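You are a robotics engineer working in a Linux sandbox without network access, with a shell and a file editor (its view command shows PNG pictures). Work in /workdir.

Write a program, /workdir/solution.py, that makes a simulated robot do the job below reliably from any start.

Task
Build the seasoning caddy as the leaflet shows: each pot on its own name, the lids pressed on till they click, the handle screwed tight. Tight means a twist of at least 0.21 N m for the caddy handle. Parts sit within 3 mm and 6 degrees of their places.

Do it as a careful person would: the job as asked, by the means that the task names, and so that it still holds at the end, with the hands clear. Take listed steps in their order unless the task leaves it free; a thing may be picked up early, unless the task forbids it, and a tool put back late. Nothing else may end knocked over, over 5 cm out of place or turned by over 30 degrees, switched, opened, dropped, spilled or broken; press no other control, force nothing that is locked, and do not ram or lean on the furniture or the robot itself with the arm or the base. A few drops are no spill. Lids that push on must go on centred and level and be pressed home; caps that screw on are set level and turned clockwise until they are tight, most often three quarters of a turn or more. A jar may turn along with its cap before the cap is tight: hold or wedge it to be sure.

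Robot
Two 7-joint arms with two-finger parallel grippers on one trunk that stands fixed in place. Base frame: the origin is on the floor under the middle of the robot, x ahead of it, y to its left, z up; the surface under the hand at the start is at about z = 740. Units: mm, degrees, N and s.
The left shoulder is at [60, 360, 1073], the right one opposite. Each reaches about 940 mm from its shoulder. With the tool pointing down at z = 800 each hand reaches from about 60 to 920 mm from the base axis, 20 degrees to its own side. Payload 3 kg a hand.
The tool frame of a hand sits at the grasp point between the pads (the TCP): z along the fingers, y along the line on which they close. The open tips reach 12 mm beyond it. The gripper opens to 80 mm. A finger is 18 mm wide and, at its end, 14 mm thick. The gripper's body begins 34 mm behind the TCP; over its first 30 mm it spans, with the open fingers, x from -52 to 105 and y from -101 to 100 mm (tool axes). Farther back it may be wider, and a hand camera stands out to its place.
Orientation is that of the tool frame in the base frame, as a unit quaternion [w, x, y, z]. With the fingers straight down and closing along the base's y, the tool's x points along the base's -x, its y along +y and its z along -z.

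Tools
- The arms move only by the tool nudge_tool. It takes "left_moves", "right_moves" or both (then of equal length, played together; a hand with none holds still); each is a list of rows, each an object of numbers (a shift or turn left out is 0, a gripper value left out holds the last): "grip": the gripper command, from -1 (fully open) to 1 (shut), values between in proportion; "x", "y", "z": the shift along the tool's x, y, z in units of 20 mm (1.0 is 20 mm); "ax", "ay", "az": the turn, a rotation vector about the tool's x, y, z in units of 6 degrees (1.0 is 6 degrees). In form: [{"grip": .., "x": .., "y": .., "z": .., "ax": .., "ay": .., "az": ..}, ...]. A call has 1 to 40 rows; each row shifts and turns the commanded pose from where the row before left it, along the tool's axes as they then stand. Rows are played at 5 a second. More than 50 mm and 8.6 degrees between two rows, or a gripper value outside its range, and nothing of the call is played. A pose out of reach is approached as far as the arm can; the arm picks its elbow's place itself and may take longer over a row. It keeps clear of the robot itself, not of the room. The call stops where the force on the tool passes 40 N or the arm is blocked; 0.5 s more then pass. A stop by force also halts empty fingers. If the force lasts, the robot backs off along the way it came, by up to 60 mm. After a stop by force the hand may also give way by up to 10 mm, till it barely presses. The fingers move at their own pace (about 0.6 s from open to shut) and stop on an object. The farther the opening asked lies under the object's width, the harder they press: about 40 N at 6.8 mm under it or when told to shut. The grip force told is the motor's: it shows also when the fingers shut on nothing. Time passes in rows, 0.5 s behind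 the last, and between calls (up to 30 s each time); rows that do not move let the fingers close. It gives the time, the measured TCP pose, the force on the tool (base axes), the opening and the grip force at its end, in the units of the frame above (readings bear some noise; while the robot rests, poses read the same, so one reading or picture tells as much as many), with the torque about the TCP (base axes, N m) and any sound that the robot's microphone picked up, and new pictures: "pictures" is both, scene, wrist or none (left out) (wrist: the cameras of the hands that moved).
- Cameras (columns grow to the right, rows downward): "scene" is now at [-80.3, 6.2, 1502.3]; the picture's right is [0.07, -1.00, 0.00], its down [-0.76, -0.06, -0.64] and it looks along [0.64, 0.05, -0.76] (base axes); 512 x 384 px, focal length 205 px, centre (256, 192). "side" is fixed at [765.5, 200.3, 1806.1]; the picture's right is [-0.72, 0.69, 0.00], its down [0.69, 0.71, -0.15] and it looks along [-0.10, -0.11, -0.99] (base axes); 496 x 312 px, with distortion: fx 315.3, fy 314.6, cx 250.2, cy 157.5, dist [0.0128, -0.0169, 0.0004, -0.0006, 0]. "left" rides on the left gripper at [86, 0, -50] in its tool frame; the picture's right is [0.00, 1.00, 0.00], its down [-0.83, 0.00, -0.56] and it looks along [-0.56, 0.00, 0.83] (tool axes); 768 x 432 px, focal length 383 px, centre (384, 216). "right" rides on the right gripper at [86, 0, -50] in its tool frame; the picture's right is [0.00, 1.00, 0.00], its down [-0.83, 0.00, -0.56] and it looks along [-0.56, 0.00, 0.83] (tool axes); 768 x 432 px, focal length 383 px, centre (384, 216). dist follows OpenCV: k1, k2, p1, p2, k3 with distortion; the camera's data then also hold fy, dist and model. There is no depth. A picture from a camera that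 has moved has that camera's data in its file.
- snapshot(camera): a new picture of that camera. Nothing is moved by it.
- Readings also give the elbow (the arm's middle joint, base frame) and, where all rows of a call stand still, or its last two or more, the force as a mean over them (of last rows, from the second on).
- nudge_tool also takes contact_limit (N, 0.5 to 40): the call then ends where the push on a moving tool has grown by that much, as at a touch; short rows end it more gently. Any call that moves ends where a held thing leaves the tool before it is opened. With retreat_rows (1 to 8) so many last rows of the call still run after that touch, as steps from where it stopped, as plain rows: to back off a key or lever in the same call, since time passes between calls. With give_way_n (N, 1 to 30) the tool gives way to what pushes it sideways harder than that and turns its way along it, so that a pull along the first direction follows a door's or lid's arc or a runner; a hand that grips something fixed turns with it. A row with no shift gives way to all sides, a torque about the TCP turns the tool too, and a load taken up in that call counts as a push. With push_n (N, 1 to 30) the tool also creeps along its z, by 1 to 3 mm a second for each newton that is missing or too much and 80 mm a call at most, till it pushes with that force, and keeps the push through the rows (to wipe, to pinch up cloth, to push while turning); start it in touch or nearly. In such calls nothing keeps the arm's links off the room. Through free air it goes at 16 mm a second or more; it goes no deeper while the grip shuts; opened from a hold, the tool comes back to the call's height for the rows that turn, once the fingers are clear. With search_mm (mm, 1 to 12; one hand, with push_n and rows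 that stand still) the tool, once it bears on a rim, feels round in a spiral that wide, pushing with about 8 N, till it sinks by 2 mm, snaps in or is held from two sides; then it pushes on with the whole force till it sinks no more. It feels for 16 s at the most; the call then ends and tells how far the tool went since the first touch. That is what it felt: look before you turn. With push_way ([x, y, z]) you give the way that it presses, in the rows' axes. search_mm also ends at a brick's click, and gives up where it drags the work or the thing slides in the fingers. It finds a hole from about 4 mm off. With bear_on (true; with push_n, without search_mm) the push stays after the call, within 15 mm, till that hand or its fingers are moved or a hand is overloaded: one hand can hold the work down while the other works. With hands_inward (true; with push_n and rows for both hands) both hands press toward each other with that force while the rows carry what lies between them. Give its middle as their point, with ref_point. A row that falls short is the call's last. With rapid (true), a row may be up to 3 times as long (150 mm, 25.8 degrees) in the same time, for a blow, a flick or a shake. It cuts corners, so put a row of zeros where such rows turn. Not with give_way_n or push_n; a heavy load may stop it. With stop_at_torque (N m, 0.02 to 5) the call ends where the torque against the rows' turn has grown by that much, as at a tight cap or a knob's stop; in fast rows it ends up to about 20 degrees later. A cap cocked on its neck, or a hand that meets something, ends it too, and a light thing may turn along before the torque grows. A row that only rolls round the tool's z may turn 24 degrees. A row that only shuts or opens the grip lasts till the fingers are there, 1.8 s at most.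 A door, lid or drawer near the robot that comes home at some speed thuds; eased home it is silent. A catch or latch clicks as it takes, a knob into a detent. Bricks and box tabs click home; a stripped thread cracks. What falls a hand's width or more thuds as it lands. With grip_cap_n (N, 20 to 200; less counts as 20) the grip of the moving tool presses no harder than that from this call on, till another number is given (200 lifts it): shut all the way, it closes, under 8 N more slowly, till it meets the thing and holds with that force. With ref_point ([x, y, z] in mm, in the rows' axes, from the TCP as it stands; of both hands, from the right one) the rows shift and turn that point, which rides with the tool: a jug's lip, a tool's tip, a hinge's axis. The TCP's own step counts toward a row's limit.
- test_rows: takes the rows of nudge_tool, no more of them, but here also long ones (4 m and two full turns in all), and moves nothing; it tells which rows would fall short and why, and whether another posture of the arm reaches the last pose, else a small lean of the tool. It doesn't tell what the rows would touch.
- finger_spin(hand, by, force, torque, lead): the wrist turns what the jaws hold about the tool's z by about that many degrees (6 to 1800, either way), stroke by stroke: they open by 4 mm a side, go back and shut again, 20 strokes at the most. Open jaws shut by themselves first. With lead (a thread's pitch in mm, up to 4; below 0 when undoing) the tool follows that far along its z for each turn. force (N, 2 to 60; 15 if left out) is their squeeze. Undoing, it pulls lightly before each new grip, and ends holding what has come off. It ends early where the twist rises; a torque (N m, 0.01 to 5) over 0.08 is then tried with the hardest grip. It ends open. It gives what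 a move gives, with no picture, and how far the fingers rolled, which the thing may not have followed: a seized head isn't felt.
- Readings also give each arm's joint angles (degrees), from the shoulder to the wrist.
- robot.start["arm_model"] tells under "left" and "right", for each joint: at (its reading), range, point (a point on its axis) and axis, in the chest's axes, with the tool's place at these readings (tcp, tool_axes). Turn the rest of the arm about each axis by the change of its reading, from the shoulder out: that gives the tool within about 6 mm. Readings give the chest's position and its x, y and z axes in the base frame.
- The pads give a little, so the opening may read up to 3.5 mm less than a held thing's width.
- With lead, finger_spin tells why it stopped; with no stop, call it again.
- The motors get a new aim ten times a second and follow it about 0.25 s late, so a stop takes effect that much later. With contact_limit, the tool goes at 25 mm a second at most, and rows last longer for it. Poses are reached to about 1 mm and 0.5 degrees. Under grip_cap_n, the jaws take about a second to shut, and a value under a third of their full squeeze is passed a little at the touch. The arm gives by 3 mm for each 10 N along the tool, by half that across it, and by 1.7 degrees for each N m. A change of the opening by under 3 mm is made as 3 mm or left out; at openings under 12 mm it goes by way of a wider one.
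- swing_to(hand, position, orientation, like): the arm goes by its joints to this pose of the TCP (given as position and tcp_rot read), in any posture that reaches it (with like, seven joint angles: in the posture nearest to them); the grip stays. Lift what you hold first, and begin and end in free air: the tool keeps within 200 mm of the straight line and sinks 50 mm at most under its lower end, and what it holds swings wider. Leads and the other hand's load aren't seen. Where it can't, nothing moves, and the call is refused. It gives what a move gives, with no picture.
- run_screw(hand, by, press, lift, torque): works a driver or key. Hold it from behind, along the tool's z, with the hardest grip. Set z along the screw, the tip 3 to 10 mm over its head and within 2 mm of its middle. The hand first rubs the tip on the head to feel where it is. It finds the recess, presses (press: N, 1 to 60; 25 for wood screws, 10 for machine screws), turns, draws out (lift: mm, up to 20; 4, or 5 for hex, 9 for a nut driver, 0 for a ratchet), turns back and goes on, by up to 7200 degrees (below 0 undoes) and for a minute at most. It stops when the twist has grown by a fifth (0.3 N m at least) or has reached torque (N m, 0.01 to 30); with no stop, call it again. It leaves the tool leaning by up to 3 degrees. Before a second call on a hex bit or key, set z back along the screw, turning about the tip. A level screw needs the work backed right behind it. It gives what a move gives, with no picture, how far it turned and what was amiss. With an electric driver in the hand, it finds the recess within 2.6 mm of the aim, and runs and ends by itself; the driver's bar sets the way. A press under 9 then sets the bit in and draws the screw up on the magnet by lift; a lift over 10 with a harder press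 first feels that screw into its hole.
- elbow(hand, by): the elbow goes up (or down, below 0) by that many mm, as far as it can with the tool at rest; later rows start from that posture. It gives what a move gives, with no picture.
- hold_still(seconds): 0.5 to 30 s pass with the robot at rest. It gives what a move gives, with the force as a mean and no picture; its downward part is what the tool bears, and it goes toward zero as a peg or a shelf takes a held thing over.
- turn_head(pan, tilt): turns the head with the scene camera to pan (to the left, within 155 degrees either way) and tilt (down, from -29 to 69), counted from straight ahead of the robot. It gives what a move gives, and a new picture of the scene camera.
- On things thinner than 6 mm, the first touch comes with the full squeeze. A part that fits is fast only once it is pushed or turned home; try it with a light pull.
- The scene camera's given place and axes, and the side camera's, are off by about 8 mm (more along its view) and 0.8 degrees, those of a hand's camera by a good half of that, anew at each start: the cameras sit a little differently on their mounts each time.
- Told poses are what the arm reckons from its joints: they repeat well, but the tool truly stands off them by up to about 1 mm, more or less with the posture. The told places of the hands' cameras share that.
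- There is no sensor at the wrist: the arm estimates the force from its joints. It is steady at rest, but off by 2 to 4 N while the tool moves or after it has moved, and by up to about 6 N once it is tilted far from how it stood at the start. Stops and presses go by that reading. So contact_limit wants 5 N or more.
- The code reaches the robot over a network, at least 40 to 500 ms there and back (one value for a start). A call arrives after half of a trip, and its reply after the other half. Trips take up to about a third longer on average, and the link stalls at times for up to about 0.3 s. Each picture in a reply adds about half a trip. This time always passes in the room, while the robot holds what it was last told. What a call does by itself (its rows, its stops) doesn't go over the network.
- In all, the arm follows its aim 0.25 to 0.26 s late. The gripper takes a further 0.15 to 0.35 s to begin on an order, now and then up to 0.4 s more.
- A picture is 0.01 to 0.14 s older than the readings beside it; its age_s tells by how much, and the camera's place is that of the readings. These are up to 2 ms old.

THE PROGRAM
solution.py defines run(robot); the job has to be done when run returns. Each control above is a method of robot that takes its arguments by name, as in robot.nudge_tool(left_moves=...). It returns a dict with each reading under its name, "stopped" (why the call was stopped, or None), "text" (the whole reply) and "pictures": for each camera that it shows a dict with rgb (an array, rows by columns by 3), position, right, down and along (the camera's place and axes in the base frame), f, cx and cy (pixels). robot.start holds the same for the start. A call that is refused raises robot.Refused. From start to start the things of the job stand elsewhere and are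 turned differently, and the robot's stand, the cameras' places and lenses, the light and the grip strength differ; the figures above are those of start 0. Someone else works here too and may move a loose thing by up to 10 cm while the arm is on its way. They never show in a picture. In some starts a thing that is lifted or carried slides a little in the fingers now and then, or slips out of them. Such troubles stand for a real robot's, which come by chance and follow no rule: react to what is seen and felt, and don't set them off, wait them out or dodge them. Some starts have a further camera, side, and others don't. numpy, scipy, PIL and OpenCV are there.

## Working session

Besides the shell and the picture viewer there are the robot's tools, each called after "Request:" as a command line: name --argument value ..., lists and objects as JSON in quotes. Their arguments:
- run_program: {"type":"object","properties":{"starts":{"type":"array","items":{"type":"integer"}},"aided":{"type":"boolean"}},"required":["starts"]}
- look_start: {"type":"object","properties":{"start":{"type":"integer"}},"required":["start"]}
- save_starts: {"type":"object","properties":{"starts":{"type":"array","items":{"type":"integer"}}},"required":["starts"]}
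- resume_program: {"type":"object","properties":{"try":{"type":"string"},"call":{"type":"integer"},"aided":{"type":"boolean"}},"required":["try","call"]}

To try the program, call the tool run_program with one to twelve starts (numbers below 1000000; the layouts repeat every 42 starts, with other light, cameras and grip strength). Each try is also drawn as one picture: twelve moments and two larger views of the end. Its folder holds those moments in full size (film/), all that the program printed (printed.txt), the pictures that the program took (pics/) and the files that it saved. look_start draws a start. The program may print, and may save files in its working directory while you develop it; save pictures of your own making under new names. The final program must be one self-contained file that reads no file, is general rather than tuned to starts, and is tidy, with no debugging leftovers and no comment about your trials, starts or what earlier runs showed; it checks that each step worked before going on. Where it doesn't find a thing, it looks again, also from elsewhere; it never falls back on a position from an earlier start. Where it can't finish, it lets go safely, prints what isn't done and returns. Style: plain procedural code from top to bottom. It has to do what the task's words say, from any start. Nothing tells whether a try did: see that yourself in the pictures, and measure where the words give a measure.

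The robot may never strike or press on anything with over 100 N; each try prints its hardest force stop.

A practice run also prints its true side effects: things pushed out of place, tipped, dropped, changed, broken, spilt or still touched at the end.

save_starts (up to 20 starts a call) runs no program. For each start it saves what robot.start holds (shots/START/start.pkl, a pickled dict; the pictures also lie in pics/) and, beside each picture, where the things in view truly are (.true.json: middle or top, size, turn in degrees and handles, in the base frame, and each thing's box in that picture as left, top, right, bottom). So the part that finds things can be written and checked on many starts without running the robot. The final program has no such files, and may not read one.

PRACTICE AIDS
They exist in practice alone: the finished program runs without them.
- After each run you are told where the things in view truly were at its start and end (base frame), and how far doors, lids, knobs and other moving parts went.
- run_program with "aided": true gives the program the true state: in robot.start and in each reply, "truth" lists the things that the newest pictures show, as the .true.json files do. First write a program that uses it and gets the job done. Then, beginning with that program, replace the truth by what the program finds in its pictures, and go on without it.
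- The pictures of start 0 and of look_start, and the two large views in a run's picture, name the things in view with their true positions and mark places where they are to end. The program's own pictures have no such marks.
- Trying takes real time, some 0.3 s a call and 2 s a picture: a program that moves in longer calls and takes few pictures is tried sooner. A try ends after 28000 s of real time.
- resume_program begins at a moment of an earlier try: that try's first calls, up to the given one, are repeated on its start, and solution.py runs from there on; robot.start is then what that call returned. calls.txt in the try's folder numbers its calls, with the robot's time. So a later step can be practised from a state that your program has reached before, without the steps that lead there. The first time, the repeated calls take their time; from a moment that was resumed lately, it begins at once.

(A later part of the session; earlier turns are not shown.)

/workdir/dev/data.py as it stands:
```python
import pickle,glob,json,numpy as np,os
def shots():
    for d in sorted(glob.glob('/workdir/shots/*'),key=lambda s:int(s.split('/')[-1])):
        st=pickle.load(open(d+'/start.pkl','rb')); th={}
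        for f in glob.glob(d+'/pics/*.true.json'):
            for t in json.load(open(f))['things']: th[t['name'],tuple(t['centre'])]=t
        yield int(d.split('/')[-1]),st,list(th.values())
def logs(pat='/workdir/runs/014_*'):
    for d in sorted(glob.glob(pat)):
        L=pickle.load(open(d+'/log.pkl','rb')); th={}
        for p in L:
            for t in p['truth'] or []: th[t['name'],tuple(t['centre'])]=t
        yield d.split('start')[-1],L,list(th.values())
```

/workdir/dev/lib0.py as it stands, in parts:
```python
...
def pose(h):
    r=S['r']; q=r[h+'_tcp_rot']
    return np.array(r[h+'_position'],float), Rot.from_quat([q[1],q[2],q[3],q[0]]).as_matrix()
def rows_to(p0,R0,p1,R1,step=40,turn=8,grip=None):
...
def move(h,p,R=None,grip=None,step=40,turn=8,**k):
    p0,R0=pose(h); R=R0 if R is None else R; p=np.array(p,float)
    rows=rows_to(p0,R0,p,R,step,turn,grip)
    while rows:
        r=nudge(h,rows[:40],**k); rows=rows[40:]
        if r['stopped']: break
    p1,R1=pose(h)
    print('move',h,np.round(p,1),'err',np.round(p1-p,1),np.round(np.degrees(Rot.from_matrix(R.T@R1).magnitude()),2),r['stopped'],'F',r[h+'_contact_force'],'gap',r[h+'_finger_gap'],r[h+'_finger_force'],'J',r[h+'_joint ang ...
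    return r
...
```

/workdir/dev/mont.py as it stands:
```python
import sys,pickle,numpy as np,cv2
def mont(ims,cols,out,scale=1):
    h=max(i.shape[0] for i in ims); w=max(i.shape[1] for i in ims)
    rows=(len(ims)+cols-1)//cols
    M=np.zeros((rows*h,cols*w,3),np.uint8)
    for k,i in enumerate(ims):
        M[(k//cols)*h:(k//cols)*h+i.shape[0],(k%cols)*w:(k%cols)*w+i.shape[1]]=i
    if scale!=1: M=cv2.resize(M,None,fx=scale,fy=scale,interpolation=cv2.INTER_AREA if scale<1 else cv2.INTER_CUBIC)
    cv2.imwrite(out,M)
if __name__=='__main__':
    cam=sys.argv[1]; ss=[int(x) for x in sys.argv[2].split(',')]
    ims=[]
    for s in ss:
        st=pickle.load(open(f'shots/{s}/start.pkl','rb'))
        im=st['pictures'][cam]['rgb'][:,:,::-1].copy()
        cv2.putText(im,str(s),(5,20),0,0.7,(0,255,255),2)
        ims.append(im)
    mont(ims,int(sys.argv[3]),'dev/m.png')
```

View /workdir/dev/m.png

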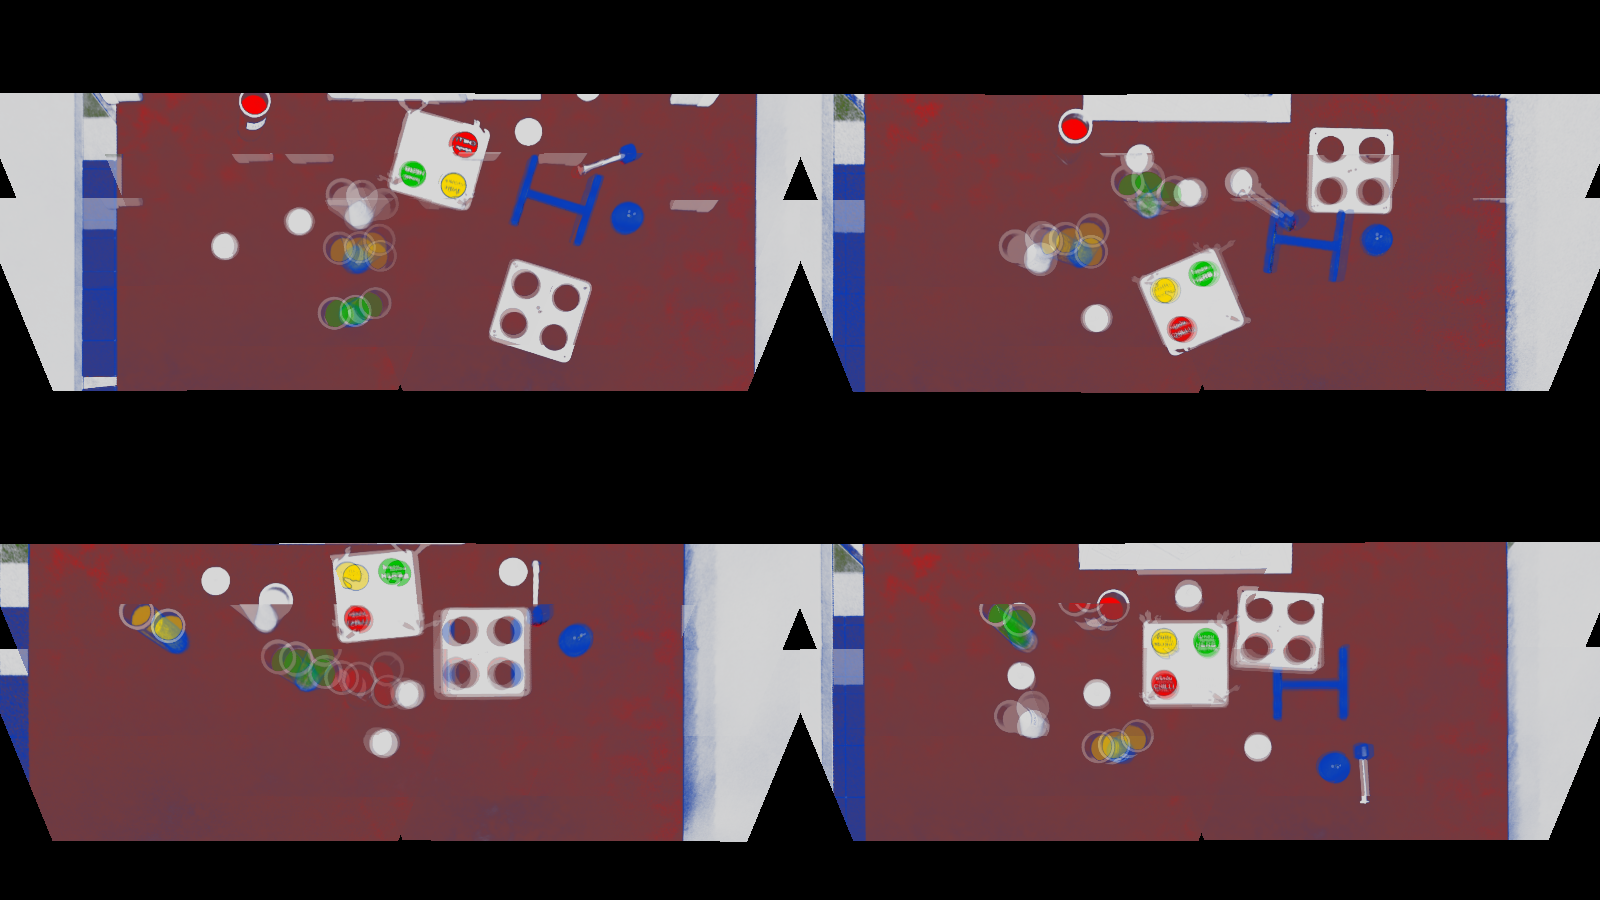

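```bash
cd /workdir; cat > dev/p1_vision.py <<'E'
"""Build the seasoning caddy: well plate, four pots, four lids, handle.

Lengths are in mm and angles in degrees. A pose is a 4x4 matrix; the frame of a
part has its origin in the middle of its underside and z along its axis.
"""
import cv2
import numpy as np
from scipy.ndimage import gaussian_filter, map_coordinates
from scipy.optimize import least_squares
from scipy.spatial.transform import Rotation

TABLE = 740.0
SIDE = {"left": 1, "right": -1}
QUARTERS = [(1, 1), (-1, 1), (-1, -1), (1, -1)]
POTS = ["herb pot", "peanut pot", "chilli pot", "sugar pot"]  # in the order of QUARTERS
LIDS = ["lid 1", "lid 2", "lid 3", "lid 4"]
WELL_OFFSET, WELL_RADIUS, PIN_OFFSET = 42.0, 27.75, 73.0

# Log colour ratios (red/green, green/blue), counted from those of the table.
COLOURS = {"table": (0, 0), "grey": (-0.61, -0.12), "green": (-0.95, 0.56),
           "yellow": (-0.37, 0.6), "red": (0.35, 0.07), "wood": (-0.17, 0.28)}
FILLING = dict(zip(POTS, ["green", "yellow", "red", "grey"]))

# Rounded boxes: x, y, bottom, top, half length, half width, corner radius.
SOLIDS = {
    "base": [(0, 0, 0, 6.5, 84, 84, 10), (0, 0, 0, 36, 7.5, 7.5, 7.5), (0, 0, 0, 52, 3, 3, 3)]
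    + [(i * PIN_OFFSET, j * PIN_OFFSET, 0, 43, 5.3, 5.3, 5.3) for i, j in QUARTERS],
    "plate": [(0, 0, 0, 3, 84, 84, 10)],
    "pot": [(0, 0, 0, 70, 27, 27, 27)],
    "lid": [(0, 0, 0, 12, 27, 27, 27), (0, 0, 0, 28, 7.5, 7.5, 7.5)],
    "handle": [(0, 0, 0, 3, 12, 12, 12), (0, 0, 0, 87, 5.5, 5.5, 5.5),
               (0, 0, 87, 117, 16, 16, 16)],
    "leaflet": [(70, 0, -100, 300, 70, 214, 0)],
    "wall": [(0, 0, 0, 2000, 2000, 100, 0)],
    "palm": [(0, 0, -110, -34, 22, 102, 8), (-37, 0, -110, -58, 15, 35, 4),
             (85, 0, -85, -36, 20, 48, 6), (45, 0, -95, -55, 25, 25, 4),
             (0, 0, -260, -110, 58, 58, 58)],
}

arms = {}  # per hand: commanded pose, camera correction, latest readings, what it holds
things = {}  # pose of each thing that has been found
done = set()  # names of the parts that are in their places
seen = {}  # the latest survey


# ---------------------------------------------------------------- geometry

def pose(position=(0, 0, 0), yaw=0.0, pitch=0.0, roll=0.0):
    """Pose turned by yaw about z; a positive pitch tips its z axis back from its x axis."""
    result = np.eye(4)
    result[:3, :3] = Rotation.from_euler("ZYX", [yaw, -pitch, roll], degrees=True).as_matrix()
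    result[:3, 3] = position
    return result


def tool_pose(position, yaw=0.0, pitch=0.0, roll=0.0):
    """Fingers down, camera behind them as seen along yaw; pitch leans the fingers ahead."""
    return pose(position, yaw, pitch, roll) @ np.diag([-1.0, 1, -1, 1])


def small_step(values):
    """Pose made of a shift and a rotation vector."""
    result = np.eye(4)
    result[:3, :3] = Rotation.from_rotvec(values[3:], degrees=True).as_matrix()
    result[:3, 3] = values[:3]
    return result


def step_between(first, second):
    """Shift and rotation vector from one pose to another, along the axes of the first."""
    step = np.linalg.inv(first) @ second
    return np.r_[step[:3, 3], Rotation.from_matrix(step[:3, :3]).as_rotvec(degrees=True)]


def shifted(frame, x=0.0, y=0.0, z=0.0):
    return pose((x, y, z)) @ frame


def transform(frame, points):
    return points @ frame[:3, :3].T + frame[:3, 3]


def unit(vectors):
    return vectors / (np.linalg.norm(vectors, axis=-1, keepdims=True) + 1e-9)


def heading(vector):
    return np.degrees(np.arctan2(vector[1], vector[0]))


def tilt(frame):
    return np.degrees(np.arccos(np.clip(frame[2, 2], -1, 1)))


def kind(name):
    return next(key for key in SOLIDS if key in name)


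def finger_solids(gap):
    return [(0, side * (gap / 2 + thick / 2), bottom, top, half, thick / 2, 2)
            for side in (1, -1)
            for bottom, top, half, thick in ((0, 12, 9, 16), (-12, 0, 10, 22), (-34, -12, 11, 28))]


def solid_distance(points, solids):
    """Signed distance from points to the nearest of some rounded boxes."""
    nearest = np.full(points.shape[:-1], np.inf)
    for x, y, bottom, top, length, width, radius in solids:
        dx = abs(points[..., 0] - x) - length + radius
        dy = abs(points[..., 1] - y) - width + radius
        flat = np.hypot(dx.clip(0), dy.clip(0)) + np.maximum(dx, dy).clip(None, 0) - radius
        dz = abs(points[..., 2] - (top + bottom) / 2) - (top - bottom) / 2
        gap = np.hypot(flat.clip(0), dz.clip(0)) + np.maximum(flat, dz).clip(None, 0)
        nearest = np.minimum(nearest, gap)
    return nearest


def distance(points, scene):
    """Signed distance from points to the nearest of some things, given as {name: pose}."""
    nearest = np.full(points.shape[:-1], np.inf)
    for name, frame in scene.items():
        local = transform(np.linalg.inv(frame), points)
        gap = solid_distance(local, SOLIDS[kind(name)])
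        if name == "plate":
            from_well = np.linalg.norm(abs(local[..., :2]) - WELL_OFFSET, axis=-1)
            gap = np.maximum(gap, WELL_RADIUS - from_well)
        nearest = np.minimum(nearest, gap)
    return nearest


def skin(solids):
    """Points on the surface of some rounded boxes."""
    points = []
    for solid in solids:
        x, y, bottom, top, length, width, radius = solid
        spans = (-length, length), (-width, width), (bottom, top)
        axes = [np.linspace(low, high, int((high - low) / 13) + 2) for low, high in spans]
        grid = np.stack(np.meshgrid(*axes), -1).reshape(-1, 3)
        inner = np.array([length, width]) - radius
        core = grid[:, :2].clip(-inner, inner)
        beyond = grid[:, :2] - core
        reach = np.linalg.norm(beyond, axis=1, keepdims=True).clip(None, radius)
        grid[:, :2] = core + unit(beyond) * reach + (x, y)
        points.append(grid[solid_distance(grid, [solid]) > -1])
    return np.vstack(points)


# ---------------------------------------------------------------- pictures

def make_view(hand, picture, tool, gap):
    """A hand camera's picture with its pose, colour classes and edge channels."""
    rgb = picture["rgb"].astype(np.float32)
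    soft = cv2.GaussianBlur(rgb, (0, 0), 0.8) + 4
    chroma = np.log(soft[..., :2] / soft[..., 1:])
    reddish = chroma[..., 0] > 0.42
    table = arms[hand].setdefault("table colour", np.median(chroma[reddish], axis=0))
    likeness = {name: np.exp(-((chroma - table - centre) ** 2).sum(2) / 0.034)
                for name, centre in COLOURS.items()}
    total = sum(likeness.values()) + 0.02
    colours = {name: (value / total).astype(np.float32) for name, value in likeness.items()}
    level = np.median(soft[..., 0][reddish]) if reddish.any() else 128.0
    colours["black"] = colours["grey"] * (4 - 4.5 * soft[..., 0] / level).clip(0, 1)
    steel = rgb[..., 2] - rgb[..., 0] * np.exp(-table.sum())
    wood = rgb[..., 1] - rgb[..., 2] * np.exp(table[1] + 0.3)
    camera = np.eye(4)
    axes = np.column_stack([picture["right"], picture["down"], picture["along"]])
    camera[:3, :3] = Rotation.from_matrix(axes).as_matrix()
    camera[:3, 3] = picture["position"]
    return {"hand": hand, "tool": tool, "gap": gap, "told": camera, "f": picture["f"],
            "centre": np.array([picture["cx"], picture["cy"]]) - 0.5, "colours": colours,
            "size": np.array(rgb.shape[1::-1]),
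            "channels": np.array([steel, 2 * wood], np.float32) * 100 / level}


def camera_pose(view):
    return view["told"] @ arms[view["hand"]]["correction"]


def project(view, points):
    local = transform(np.linalg.inv(camera_pose(view)), points)
    return view["f"] * local[..., :2] / local[..., 2:].clip(1) + view["centre"]


# ---------------------------------------------------------------- measuring by edges

def ring(radius, z, centre=(0, 0), sense=1, tube=0.0, end=0, channel=0):
    """Edge samples: point, tangent (material on its left), tube radius, end, channel."""
    angles = np.linspace(0, 2 * np.pi, int(np.clip(2.5 * radius, 10, 64)), endpoint=False)
    return [(centre[0] + radius * np.cos(a), centre[1] + radius * np.sin(a), z,
             -sense * np.sin(a), sense * np.cos(a), 0, tube, end, channel) for a in angles]


def square(half, z):
    return [(half * i - t * j, half * j + t * i, z, -j, i, 0, 0, 0, 0)
            for i, j in ((1, 0), (0, 1), (-1, 0), (0, -1)) for t in np.linspace(-62, 62, 32)]


def shaft(radius, bottom, top, channel=0):
    return [(0, 0, z, 0, 0, sense, radius, 0, channel)
            for sense in (1, -1) for z in np.arange(bottom, top, 2.0)]


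def rounded_end(radius, z, tube, end, channel=0):
    return [row for sense in (1, -1)
            for row in ring(radius - tube, z - end * tube, (0, 0), sense, tube, end, channel)]


def holes(radius, z, offset, quarters=QUARTERS):
    return [row for i, j in quarters for row in ring(radius, z, (i * offset, j * offset), -1)]


EDGES = {
    "base": holes(26.2, 7, WELL_OFFSET, QUARTERS[:3]) + square(83.3, 7),
    "plate": holes(WELL_RADIUS, 3, WELL_OFFSET) + holes(3.3, 3, PIN_OFFSET) + square(84, 3),
    "pot": ring(25.5, 68.5, tube=1.5) + ring(25.5, 68.5, sense=-1, tube=1.5),
    "lid": ring(27, 8),
    "handle": shaft(5.5, 22, 84) + shaft(16, 91, 114, 1) + rounded_end(12, 0, 1.5, -1)
    + rounded_end(16, 87, 3, -1, 1) + rounded_end(16, 117, 3, 1, 1),
}


def outline(name, frame, view, scene):
    """The part's edges that this view shows: points, outward directions (part frame), channels."""
    edges = np.array(EDGES[kind(name)], float)
    eye = camera_pose(view)[:3, 3]
    rays = transform(np.linalg.inv(frame), eye) - edges[:, :3]
    outward = unit(np.cross(edges[:, 3:6], rays))
    points = edges[:, :3] + outward * edges[:, 6:7]
    on_hull = ((outward[:, :2] * edges[:, :2]).sum(1) > 0) & (outward[:, 2] * edges[:, 7] > 0)
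    pixels = project(view, transform(frame, points))
    keep = ((edges[:, 7] == 0) | on_hull) & ((pixels > 6) & (pixels < view["size"] - 7)).all(1)
    points, outward, channels = points[keep], outward[keep], edges[keep, 8].astype(int)
    start = transform(frame, points + outward)
    sight = start[:, None] + np.linspace(0.015, 0.9, 90)[:, None] * (eye - start)[:, None]
    blockers = {other: place for other, place in scene.items()
                if other != name and kind(other) not in ("wall", "leaflet")}
    if kind(name) in ("base", "handle"):
        blockers[name] = frame
    in_tool = transform(np.linalg.inv(view["tool"]), sight)
    free = np.minimum(distance(sight, blockers),
                      solid_distance(in_tool, finger_solids(view["gap"]))).min(1) > 0.3
    return points[free], outward[free], channels[free]


def edge_strength(slopes, channels, pixels, normals):
    """How steeply the picture falls along the normals at pixels of shape (edges, places, 2)."""
    where = [np.broadcast_to(channels[:, None], pixels.shape[:2]), pixels[..., 1], pixels[..., 0]]
    return -sum(map_coordinates(slope, where, order=1) * normals[:, axis, None]
                for axis, slope in enumerate(slopes))


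def measure(name, guess, view, scene, spread, search=8.0):
    """Fit a part's outline to a view. spread: how far each of the six values may be off.

    Gives the pose and the share of the visible outline that lies on edges of the picture.
    """
    slopes = [gaussian_filter(view["channels"], (0, 1, 1), order) for order in ((0, 0, 1), (0, 1, 0))]
    values = np.zeros(6)
    for window in (8, 5, 3, 3):
        frame = guess @ small_step(values)
        points, outward, channels = outline(name, frame, view, scene)
        if len(points) < 20:
            return guess, 0.0
        pixels = project(view, transform(frame, points))
        across = project(view, transform(frame, points + outward)) - pixels
        normals = unit(across)
        if window == 8:
            steps = np.linspace(-1, 1, 31) * search * np.median(np.linalg.norm(across, axis=1))
            shifts = np.stack(np.meshgrid(steps, steps), -1).reshape(-1, 2)
            blurred = [gaussian_filter(slope, (0, 2, 2)) for slope in slopes]
            votes = edge_strength(blurred, channels, pixels[:, None] + shifts, normals)
            pixels = pixels + shifts[np.tanh(votes / 2).sum(0).argmax()]
        offsets = np.arange(-window, window + 0.1, 0.25)
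        probes = pixels[:, None] + offsets[:, None] * normals[:, None]
        strength = edge_strength(slopes, channels, probes, normals).clip(0)
        peak = (strength * np.exp(-(offsets / window) ** 2)).argmax(1)
        hump = strength ** 4 * (abs(offsets - offsets[peak, None]) < 1.6)
        found = pixels + normals * (hump @ offsets / (hump.sum(1) + 1e-9))[:, None]
        weight = np.tanh(strength[np.arange(len(peak)), peak] / 3)

        def misses(trial):
            return ((project(view, transform(guess @ small_step(trial), points)) - found)
                    * normals).sum(1)

        def residuals(trial):
            softened = np.arcsinh(misses(trial) * 8 / window)
            return np.r_[weight * softened * np.sqrt(40 / len(points)), trial / spread]

        values = least_squares(residuals, values, method="lm", max_nfev=150).x
    return guess @ small_step(values), np.mean((abs(misses(values)) < 1.5) & (weight > 0.4))
E
cat > dev/vt.py <<'E'
import sys,time
sys.path.insert(0,'/workdir/dev')
import glob
for f in sorted(glob.glob('/workdir/dev/p[0-9]_*.py')): exec(compile(open(f).read(),f,'exec'))
from data import *
from mont import mont
np.set_printoptions(precision=2,suppress=True,linewidth=170)
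def reset():
    arms.clear(); things.clear(); done.clear(); seen.clear()
    for h in SIDE: arms[h]={'correction':np.eye(4),'held':None}
def V(p):
    h=p['cam']; r=p['read']; q=r[h+'_tcp_rot']; T=np.eye(4); T[:3,:3]=Rotation.from_quat([*q[1:],q[0]]).as_matrix(); T[:3,3]=r[h+'_position']
    v=make_view(h,p,T,r[h+'_finger_gap']); v['rgb']=p['rgb']; return v
def truth_scene(th):
    S={};k=0
    for t in th:
        n=t['name'];c=t['centre']
        if 'base' in n: S['base']=pose((c[0],c[1],740),t['yaw'])
        elif 'well' in n: S['plate']=pose((c[0],c[1],c[2]-1),t['yaw'])
        elif 'lid' in n: k+=1; S['lid %d'%k]=pose((c[0],c[1],c[2]-14))
        elif n.endswith('pot'): S[n.split()[0]+' pot']=pose((c[0],c[1],c[2]-35))
    return S
def draw(v,items,scene={},zoom=None,text='',size=380):
    im=v['rgb'][:,:,::-1].copy(); K=4; px=[]
    for n,T,col in items:
        P,o,c=outline(n,T,v,scene); px.append((project(v,transform(T,P)),col))
    al=np.vstack([p for p,c in px])
    if len(al)==0: al=np.array([[0,0],[767,431.]])
    c=(al.min(0)+al.max(0))/2; s=size/(np.ptp(al,axis=0).max()+40)
    M=np.array([[-s,0,size/2+s*c[0]],[0,-s,size/2+s*c[1]]]); im=cv2.warpAffine(im,M,(size,size),flags=cv2.INTER_CUBIC)
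    for p,col in px:
        for q in p@M[:,:2].T+M[:,2]: cv2.circle(im,tuple((q*16).astype(int)),16,col,-1,cv2.LINE_AA,4)
    cv2.putText(im,text,(3,14),0,.45,(0,255,255),1); return im
def calib(views,base):
    h=views[0]['hand']; arms[h]['correction']=np.eye(4); obs=[]
    for v in views:
        T,q=measure('base',base,v,{},[8,8,8,2,2,4],12); obs.append((v['told'],np.linalg.inv(v['told'])@T,q))
    def res(x):
        B=base@pose((x[6],x[7],0),x[8])
        return np.concatenate([step_between(B,t@small_step(x[:6])@o)*[1,1,1,2,2,3] for t,o,q in obs]+[x[:6]/[20,20,20,2,2,2]])
    o=least_squares(res,np.zeros(9)); arms[h]['correction']=small_step(o.x[:6])
    return o.x,base@pose((o.x[6],o.x[7],0),o.x[8]),o.fun[:-6].reshape(-1,6),[q for _,_,q in obs]
E
cat > dev/t1.py <<'E'
exec(open('/workdir/dev/vt.py').read())
for s,L,th in logs():
    reset(); S=truth_scene(th)
    for h in SIDE:
        t=time.time(); V([p for p in L if p['cam']==h][0])
        x,B,r,q=calib([V(p) for p in L if p['cam']==h and p['name']=='cal'],S['base'])
        print(s,h,x,np.round(q,2),abs(r).max(0),round(time.time()-t,1))
E
cd dev; python3 t1.py
```

```text
15 left [  4.99  -0.55 -10.27  -0.4   -0.16   0.12   0.16  -0.31  -0.21] [1.   1.   1.   0.99] [0.13 0.16 0.52 0.8  0.29 0.24] 0.9
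15 right [-3.13  4.38 -0.28  0.11  0.13 -0.28 -0.44  0.26 -0.59] [1. 1. 1. 1.] [0.11 0.07 0.33 0.14 0.12 0.24] 0.9
2 left [ 0.63 -1.51  1.22  0.41  0.51 -0.3  -0.5  -1.31  0.22] [1.   1.   1.   0.95] [0.42 0.36 0.48 0.52 0.61 0.22] 0.9
2 right [-1.51  1.56 -3.31  0.28 -0.15  0.03  0.38 -0.57  0.18] [1.   1.   1.   0.96] [0.29 0.9  0.65 0.49 0.37 0.17] 0.8
23 left [-3.18 -2.44  9.95 -0.05 -0.41 -0.    0.04  1.06 -0.29] [0.94 0.96 1.   0.98] [0.22 0.28 0.1  0.19 0.39 0.34] 0.9
23 right [ 1.66 -0.62  6.41  0.38 -0.36 -0.48 -0.05 -0.36 -0.27] [0.94 0.95 1.   0.94] [0.35 0.36 0.25 0.35 0.44 0.57] 0.8
25 left [-3.13 -2.2  -5.47  0.35  0.19  0.09  1.4  -0.18  0.13] [1. 1. 1. 1.] [0.24 0.42 0.38 0.44 0.53 0.14] 0.8
25 right [-3.46 -4.06 -3.38 -0.49  0.33  0.48  0.61  0.61 -0.11] [1.   1.   1.   0.96] [0.48 0.77 0.57 0.4  0.51 0.26] 0.8
29 left [ 3.49 -4.07  1.11 -0.39  0.01 -0.05  1.37 -2.1   0.04] [1. 1. 1. 1.] [0.61 0.78 0.7  0.68 0.93 0.37] 0.8
29 right [-4.37  1.14  1.66  0.31  0.32  0.13  0.63  0.61  0.04] [1.   1.   1.   0.98] [0.54 0.56 0.78 0.39 0.52 0.44] 0.8
7 left [-2.74 -3.37 -6.49  0.35 -0.05 -0.21  1.08  0.18  0.19] [0.96 0.94 1.   0.95] [0.36 0.5  0.48 0.61 0.61 0.14] 0.9
7 right [-1.96 -2.73 -0.45  0.42 -0.17 -0.06 -0.25 -0.12  0.22] [1.   0.99 1.   0.96] [0.34 0.55 0.47 0.59 0.46 0.31] 0.8
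8 left [ 1.09 -2.96 -3.84 -0.71 -0.25  0.11  0.81  1.63 -0.08] [0.96 1.   1.   1.  ] [0.86 0.58 0.77 0.49 0.81 0.25] 0.8
8 right [-4.51 -6.96  1.58 -0.07 -0.31 -0.09 -0.04  0.34 -0.05] [1. 1. 1. 1.] [0.2  0.58 0.47 0.37 0.33 0.15] 0.8
9 left [-0.29 -3.2  -3.58 -0.19 -0.03 -0.16  0.06  0.43 -0.59] [1. 1. 1. 1.] [0.31 0.31 0.57 0.28 0.19 0.19] 0.9
9 right [-4.25  2.1   2.68  0.15 -0.21  0.22 -0.36 -0.14 -0.29] [1. 1. 1. 1.] [0.08 0.05 0.47 0.2  0.15 0.19] 0.8
```

```bash
cd /workdir; cat > dev/t2.py <<'E'
exec(open('/workdir/dev/vt.py').read())
ims=[]; import collections; D=collections.defaultdict(list)
for s,L,th in logs():
    reset(); S=truth_scene(th)
    for h in SIDE:
        V([p for p in L if p['cam']==h][0])
        calib([V(p) for p in L if p['cam']==h and p['name']=='cal'],S['base'])
    for p in L:
        if p['name'] in('survey','cal') or 'handle' in p['name']: continue
        v=V(p); k='lid' if 'lid' in p['name'] else 'plate' if 'well' in p['name'] else 'pot'
        n=min([n for n in S if kind(n)==k],key=lambda n:np.linalg.norm(project(v,S[n][:3,3]+[0,0,15])-v['centre']))
        T,q=measure(n,shifted(S[n],3,-2),v,S,[8,8,8,6,6,4] if k=='plate' else [8,8,8,.01,.01,.01])
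        T2,q2=measure(n,shifted(S[n],3,-2),v,S,[8,8,8,6,6,4] if k=='plate' else [8,8,.01,.01,.01,.01])
        d=step_between(S[n],T); D[k].append(np.r_[v['tool'][:3,:3].T@(T[:3,3]-S[n][:3,3]),d[2],q,v['tool'][:3,:3].T@(T2[:3,3]-S[n][:3,3]),q2])
        if s in('29','8'): ims.append(draw(v,[(n,T,(0,255,0))],S,text=f'{s} {n} {q:.2f} dz{d[2]:.1f}',size=320))
for k,v in D.items(): print(k,len(v),'\n',np.mean(v,0),'\n',np.std(v,0),'\n',np.min(v,0))
mont(ims,6,'/workdir/dev/m.png')
E
cd dev; python3 t2.py
```

```text
pot 32 
 [ 0.4  -0.03 -1.07  1.07  1.   -0.39 -0.01  0.    0.98] 
 [0.96 0.78 0.27 0.28 0.01 1.   0.78 0.03 0.03] 
 [-1.58 -1.47 -1.58  0.58  0.98 -2.6  -1.44 -0.01  0.89]
lid 32 
 [-1.6   0.03  0.99 -0.9   0.99 -1.07  0.01  0.07  0.99] 
 [1.03 0.75 0.59 0.61 0.03 0.97 0.75 0.19 0.03] 
 [-3.19 -1.45 -0.16 -2.06  0.89 -3.13 -1.46 -0.07  0.89]
plate 8 
 [-0.34 -0.13  0.57 -0.56  1.   -0.34 -0.13  0.57  1.  ] 
 [0.56 0.62 0.23 0.23 0.01 0.56 0.62 0.23 0.01] 
 [-1.31 -1.1   0.11 -0.91  0.98 -1.31 -1.1   0.11  0.98]
```

View /workdir/dev/m.png

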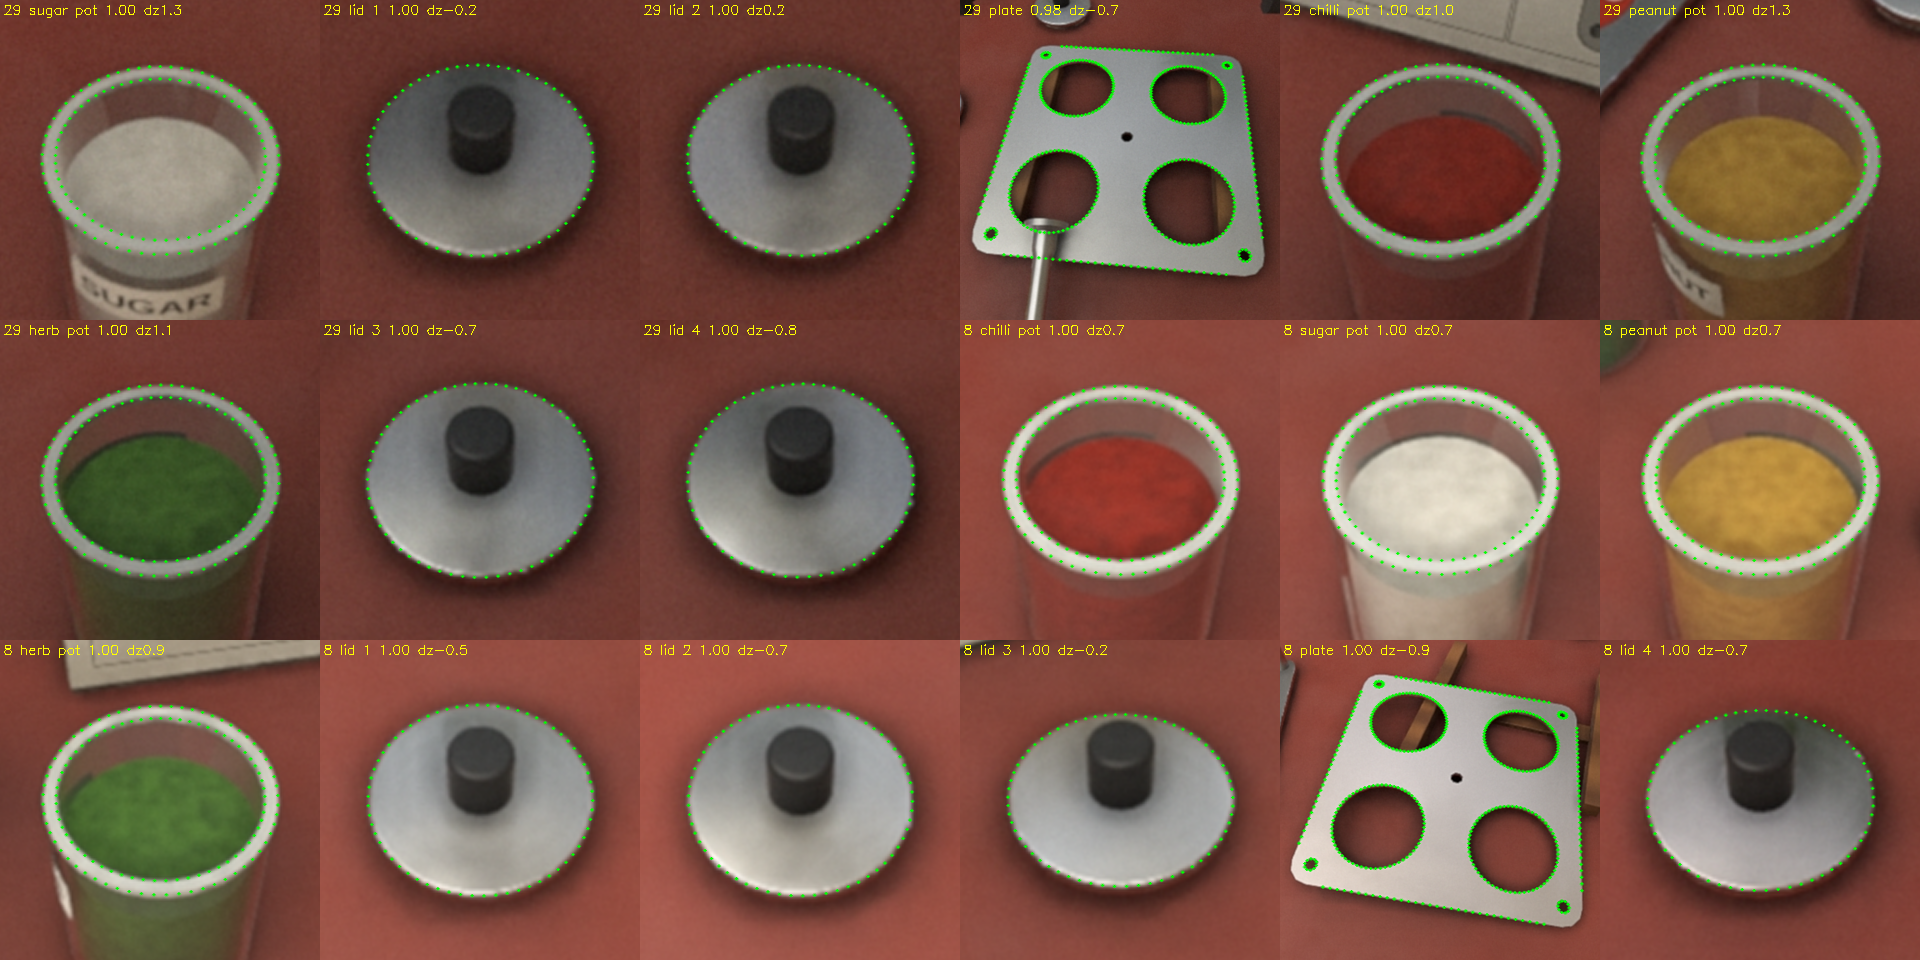

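```bash
cd /workdir; python3 - <<'E'
import pickle,glob,cv2,sys
sys.path.insert(0,'dev')
from mont import mont
ims=[]
for d in sorted(glob.glob('runs/0*_start36')):
    try: L=pickle.load(open(d+'/log.pkl','rb'))
    except Exception as e: print(d,e); continue
    print(d,[(i,p['name'],p['cam'][0],p['read'].get(p['cam']+'_finger_gap')) for i,p in enumerate(L)])
    for i,p in enumerate(L):
        if p['cam'] in('left','right') and p['read'][p['cam']+'_finger_gap']<66 and d[5:8]!='005':
            im=p['rgb'][::-1,::-1,::-1].copy(); cv2.putText(im,f"{d[5:8]} {i} {p['name']}",(5,420),0,0.8,(0,255,255),2); ims.append(im)
print(len(ims)); mont(ims[:24],4,'dev/m.png',.6)
E
```

```text
runs/005_start36 [(0, 'base', 'r', 79.9), (1, 'base', 'r', 79.9), (2, 'base', 'r', 79.9), (3, 'base', 'r', 79.9), (4, 'base', 'r', 79.9), (5, 'base', 'r', 79.9), (6, 'base', 'r', 79.9), (7, 'base', 'r', 79.9), (8, 'base', 'r', 79.9), (9, 'plate', 'r', 79.9), (10, 'plate', 'r', 79.9), (11, 'plate', 'r', 79.9), (12, 'plate', 'r', 79.9), (13, 'plate', 'r', 79.9), (14, 'plate', 'r', 79.9), (15, 'handle', 'r', 79.9), (16, 'handle', 'r', 79.9), (17, 'handle', 'r', 79.9), (18, 'handle', 'r', 79.9), (19, 'handle', 'r', 79.9), (20, 'pot', 'l', 79.9), (21, 'pot', 'l', 79.9), (22, 'pot', 'l', 79.9), (23, 'pot', 'l', 79.9), (24, 'pot', 'l', 79.9), (25, 'gripper', 'l', 79.9), (26, 'own', 'r', 79.9), (27, 'gripper', 'l', 79.9), (28, 'own', 'r', 79.9), (29, 'gripper', 'l', 79.9), (30, 'own', 'r', 0.0), (31, 'gripper', 'l', 79.9), (32, 'own', 'r', 40.0)]
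runs/006_start36 [(0, 'a', 'r', 79.9), (1, 'a', 'r', 64.8), (2, 'a', 'r', 0.0), (3, 'a', 'r', 0.0), (4, 'a', 'r', 75.9), (5, 'a', 'l', 79.9), (6, 'a', 'l', 53.7), (7, 'a', 'l', 53.7), (8, 'a', 'l', 53.7), (9, 'a', 'l', 53.7), (10, 'a', 'l', 63.7), (11, 'a', 'l', 63.7), (12, 'a', 'l', 14.9), (13, 'a', 'l', 14.9), (14, 'a', 'l', 14.9), (15, 'a', 'l', 14.9), (16, 'a', 'l', 14.9), (17, 'a', 'l', 35.9)]
runs/007_start36 [Errno 2] No such file or directory: 'runs/007_start36/log.pkl'
runs/008_start36 [(0, 'a', 'r', 64.3), (1, 'a', 'r', 64.3), (2, 'a', 'r', 76.4), (3, 'a', 'l', 53.7), (4, 'a', 'l', 63.7), (5, 'a', 'l', 14.9), (6, 'a', 'l', 14.9), (7, 'a', 'l', 15.1), (8, 'a', 'l', 35.9)]
runs/009_start36 [(0, 'a', 'l', 14.9), (1, 'a', 'l', 14.9), (2, 'a', 'l', 35.9)]
runs/010_start36 [(0, 'a', 'r', 55.4), (1, 'a', 'r', 31.1), (2, 'a', 'r', 31.1), (3, 'a', 'r', 59.9), (4, 'a', 'r', 59.9), (5, 'a', 'r', 30.8), (6, 'a', 'r', 30.8), (7, 'a', 'r', 30.8)]
runs/011_start36 [(0, 'a', 'r', 30.8), (1, 'a', 'r', 30.8), (2, 'a', 'r', 30.8), (3, 'a', 'r', 44.0), (4, 'a', 'r', 47.8)]
runs/012_start36 [Errno 2] No such file or directory: 'runs/012_start36/log.pkl'
runs/013_start36 [Errno 2] No such file or directory: 'runs/013_start36/log.pkl'
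39
```

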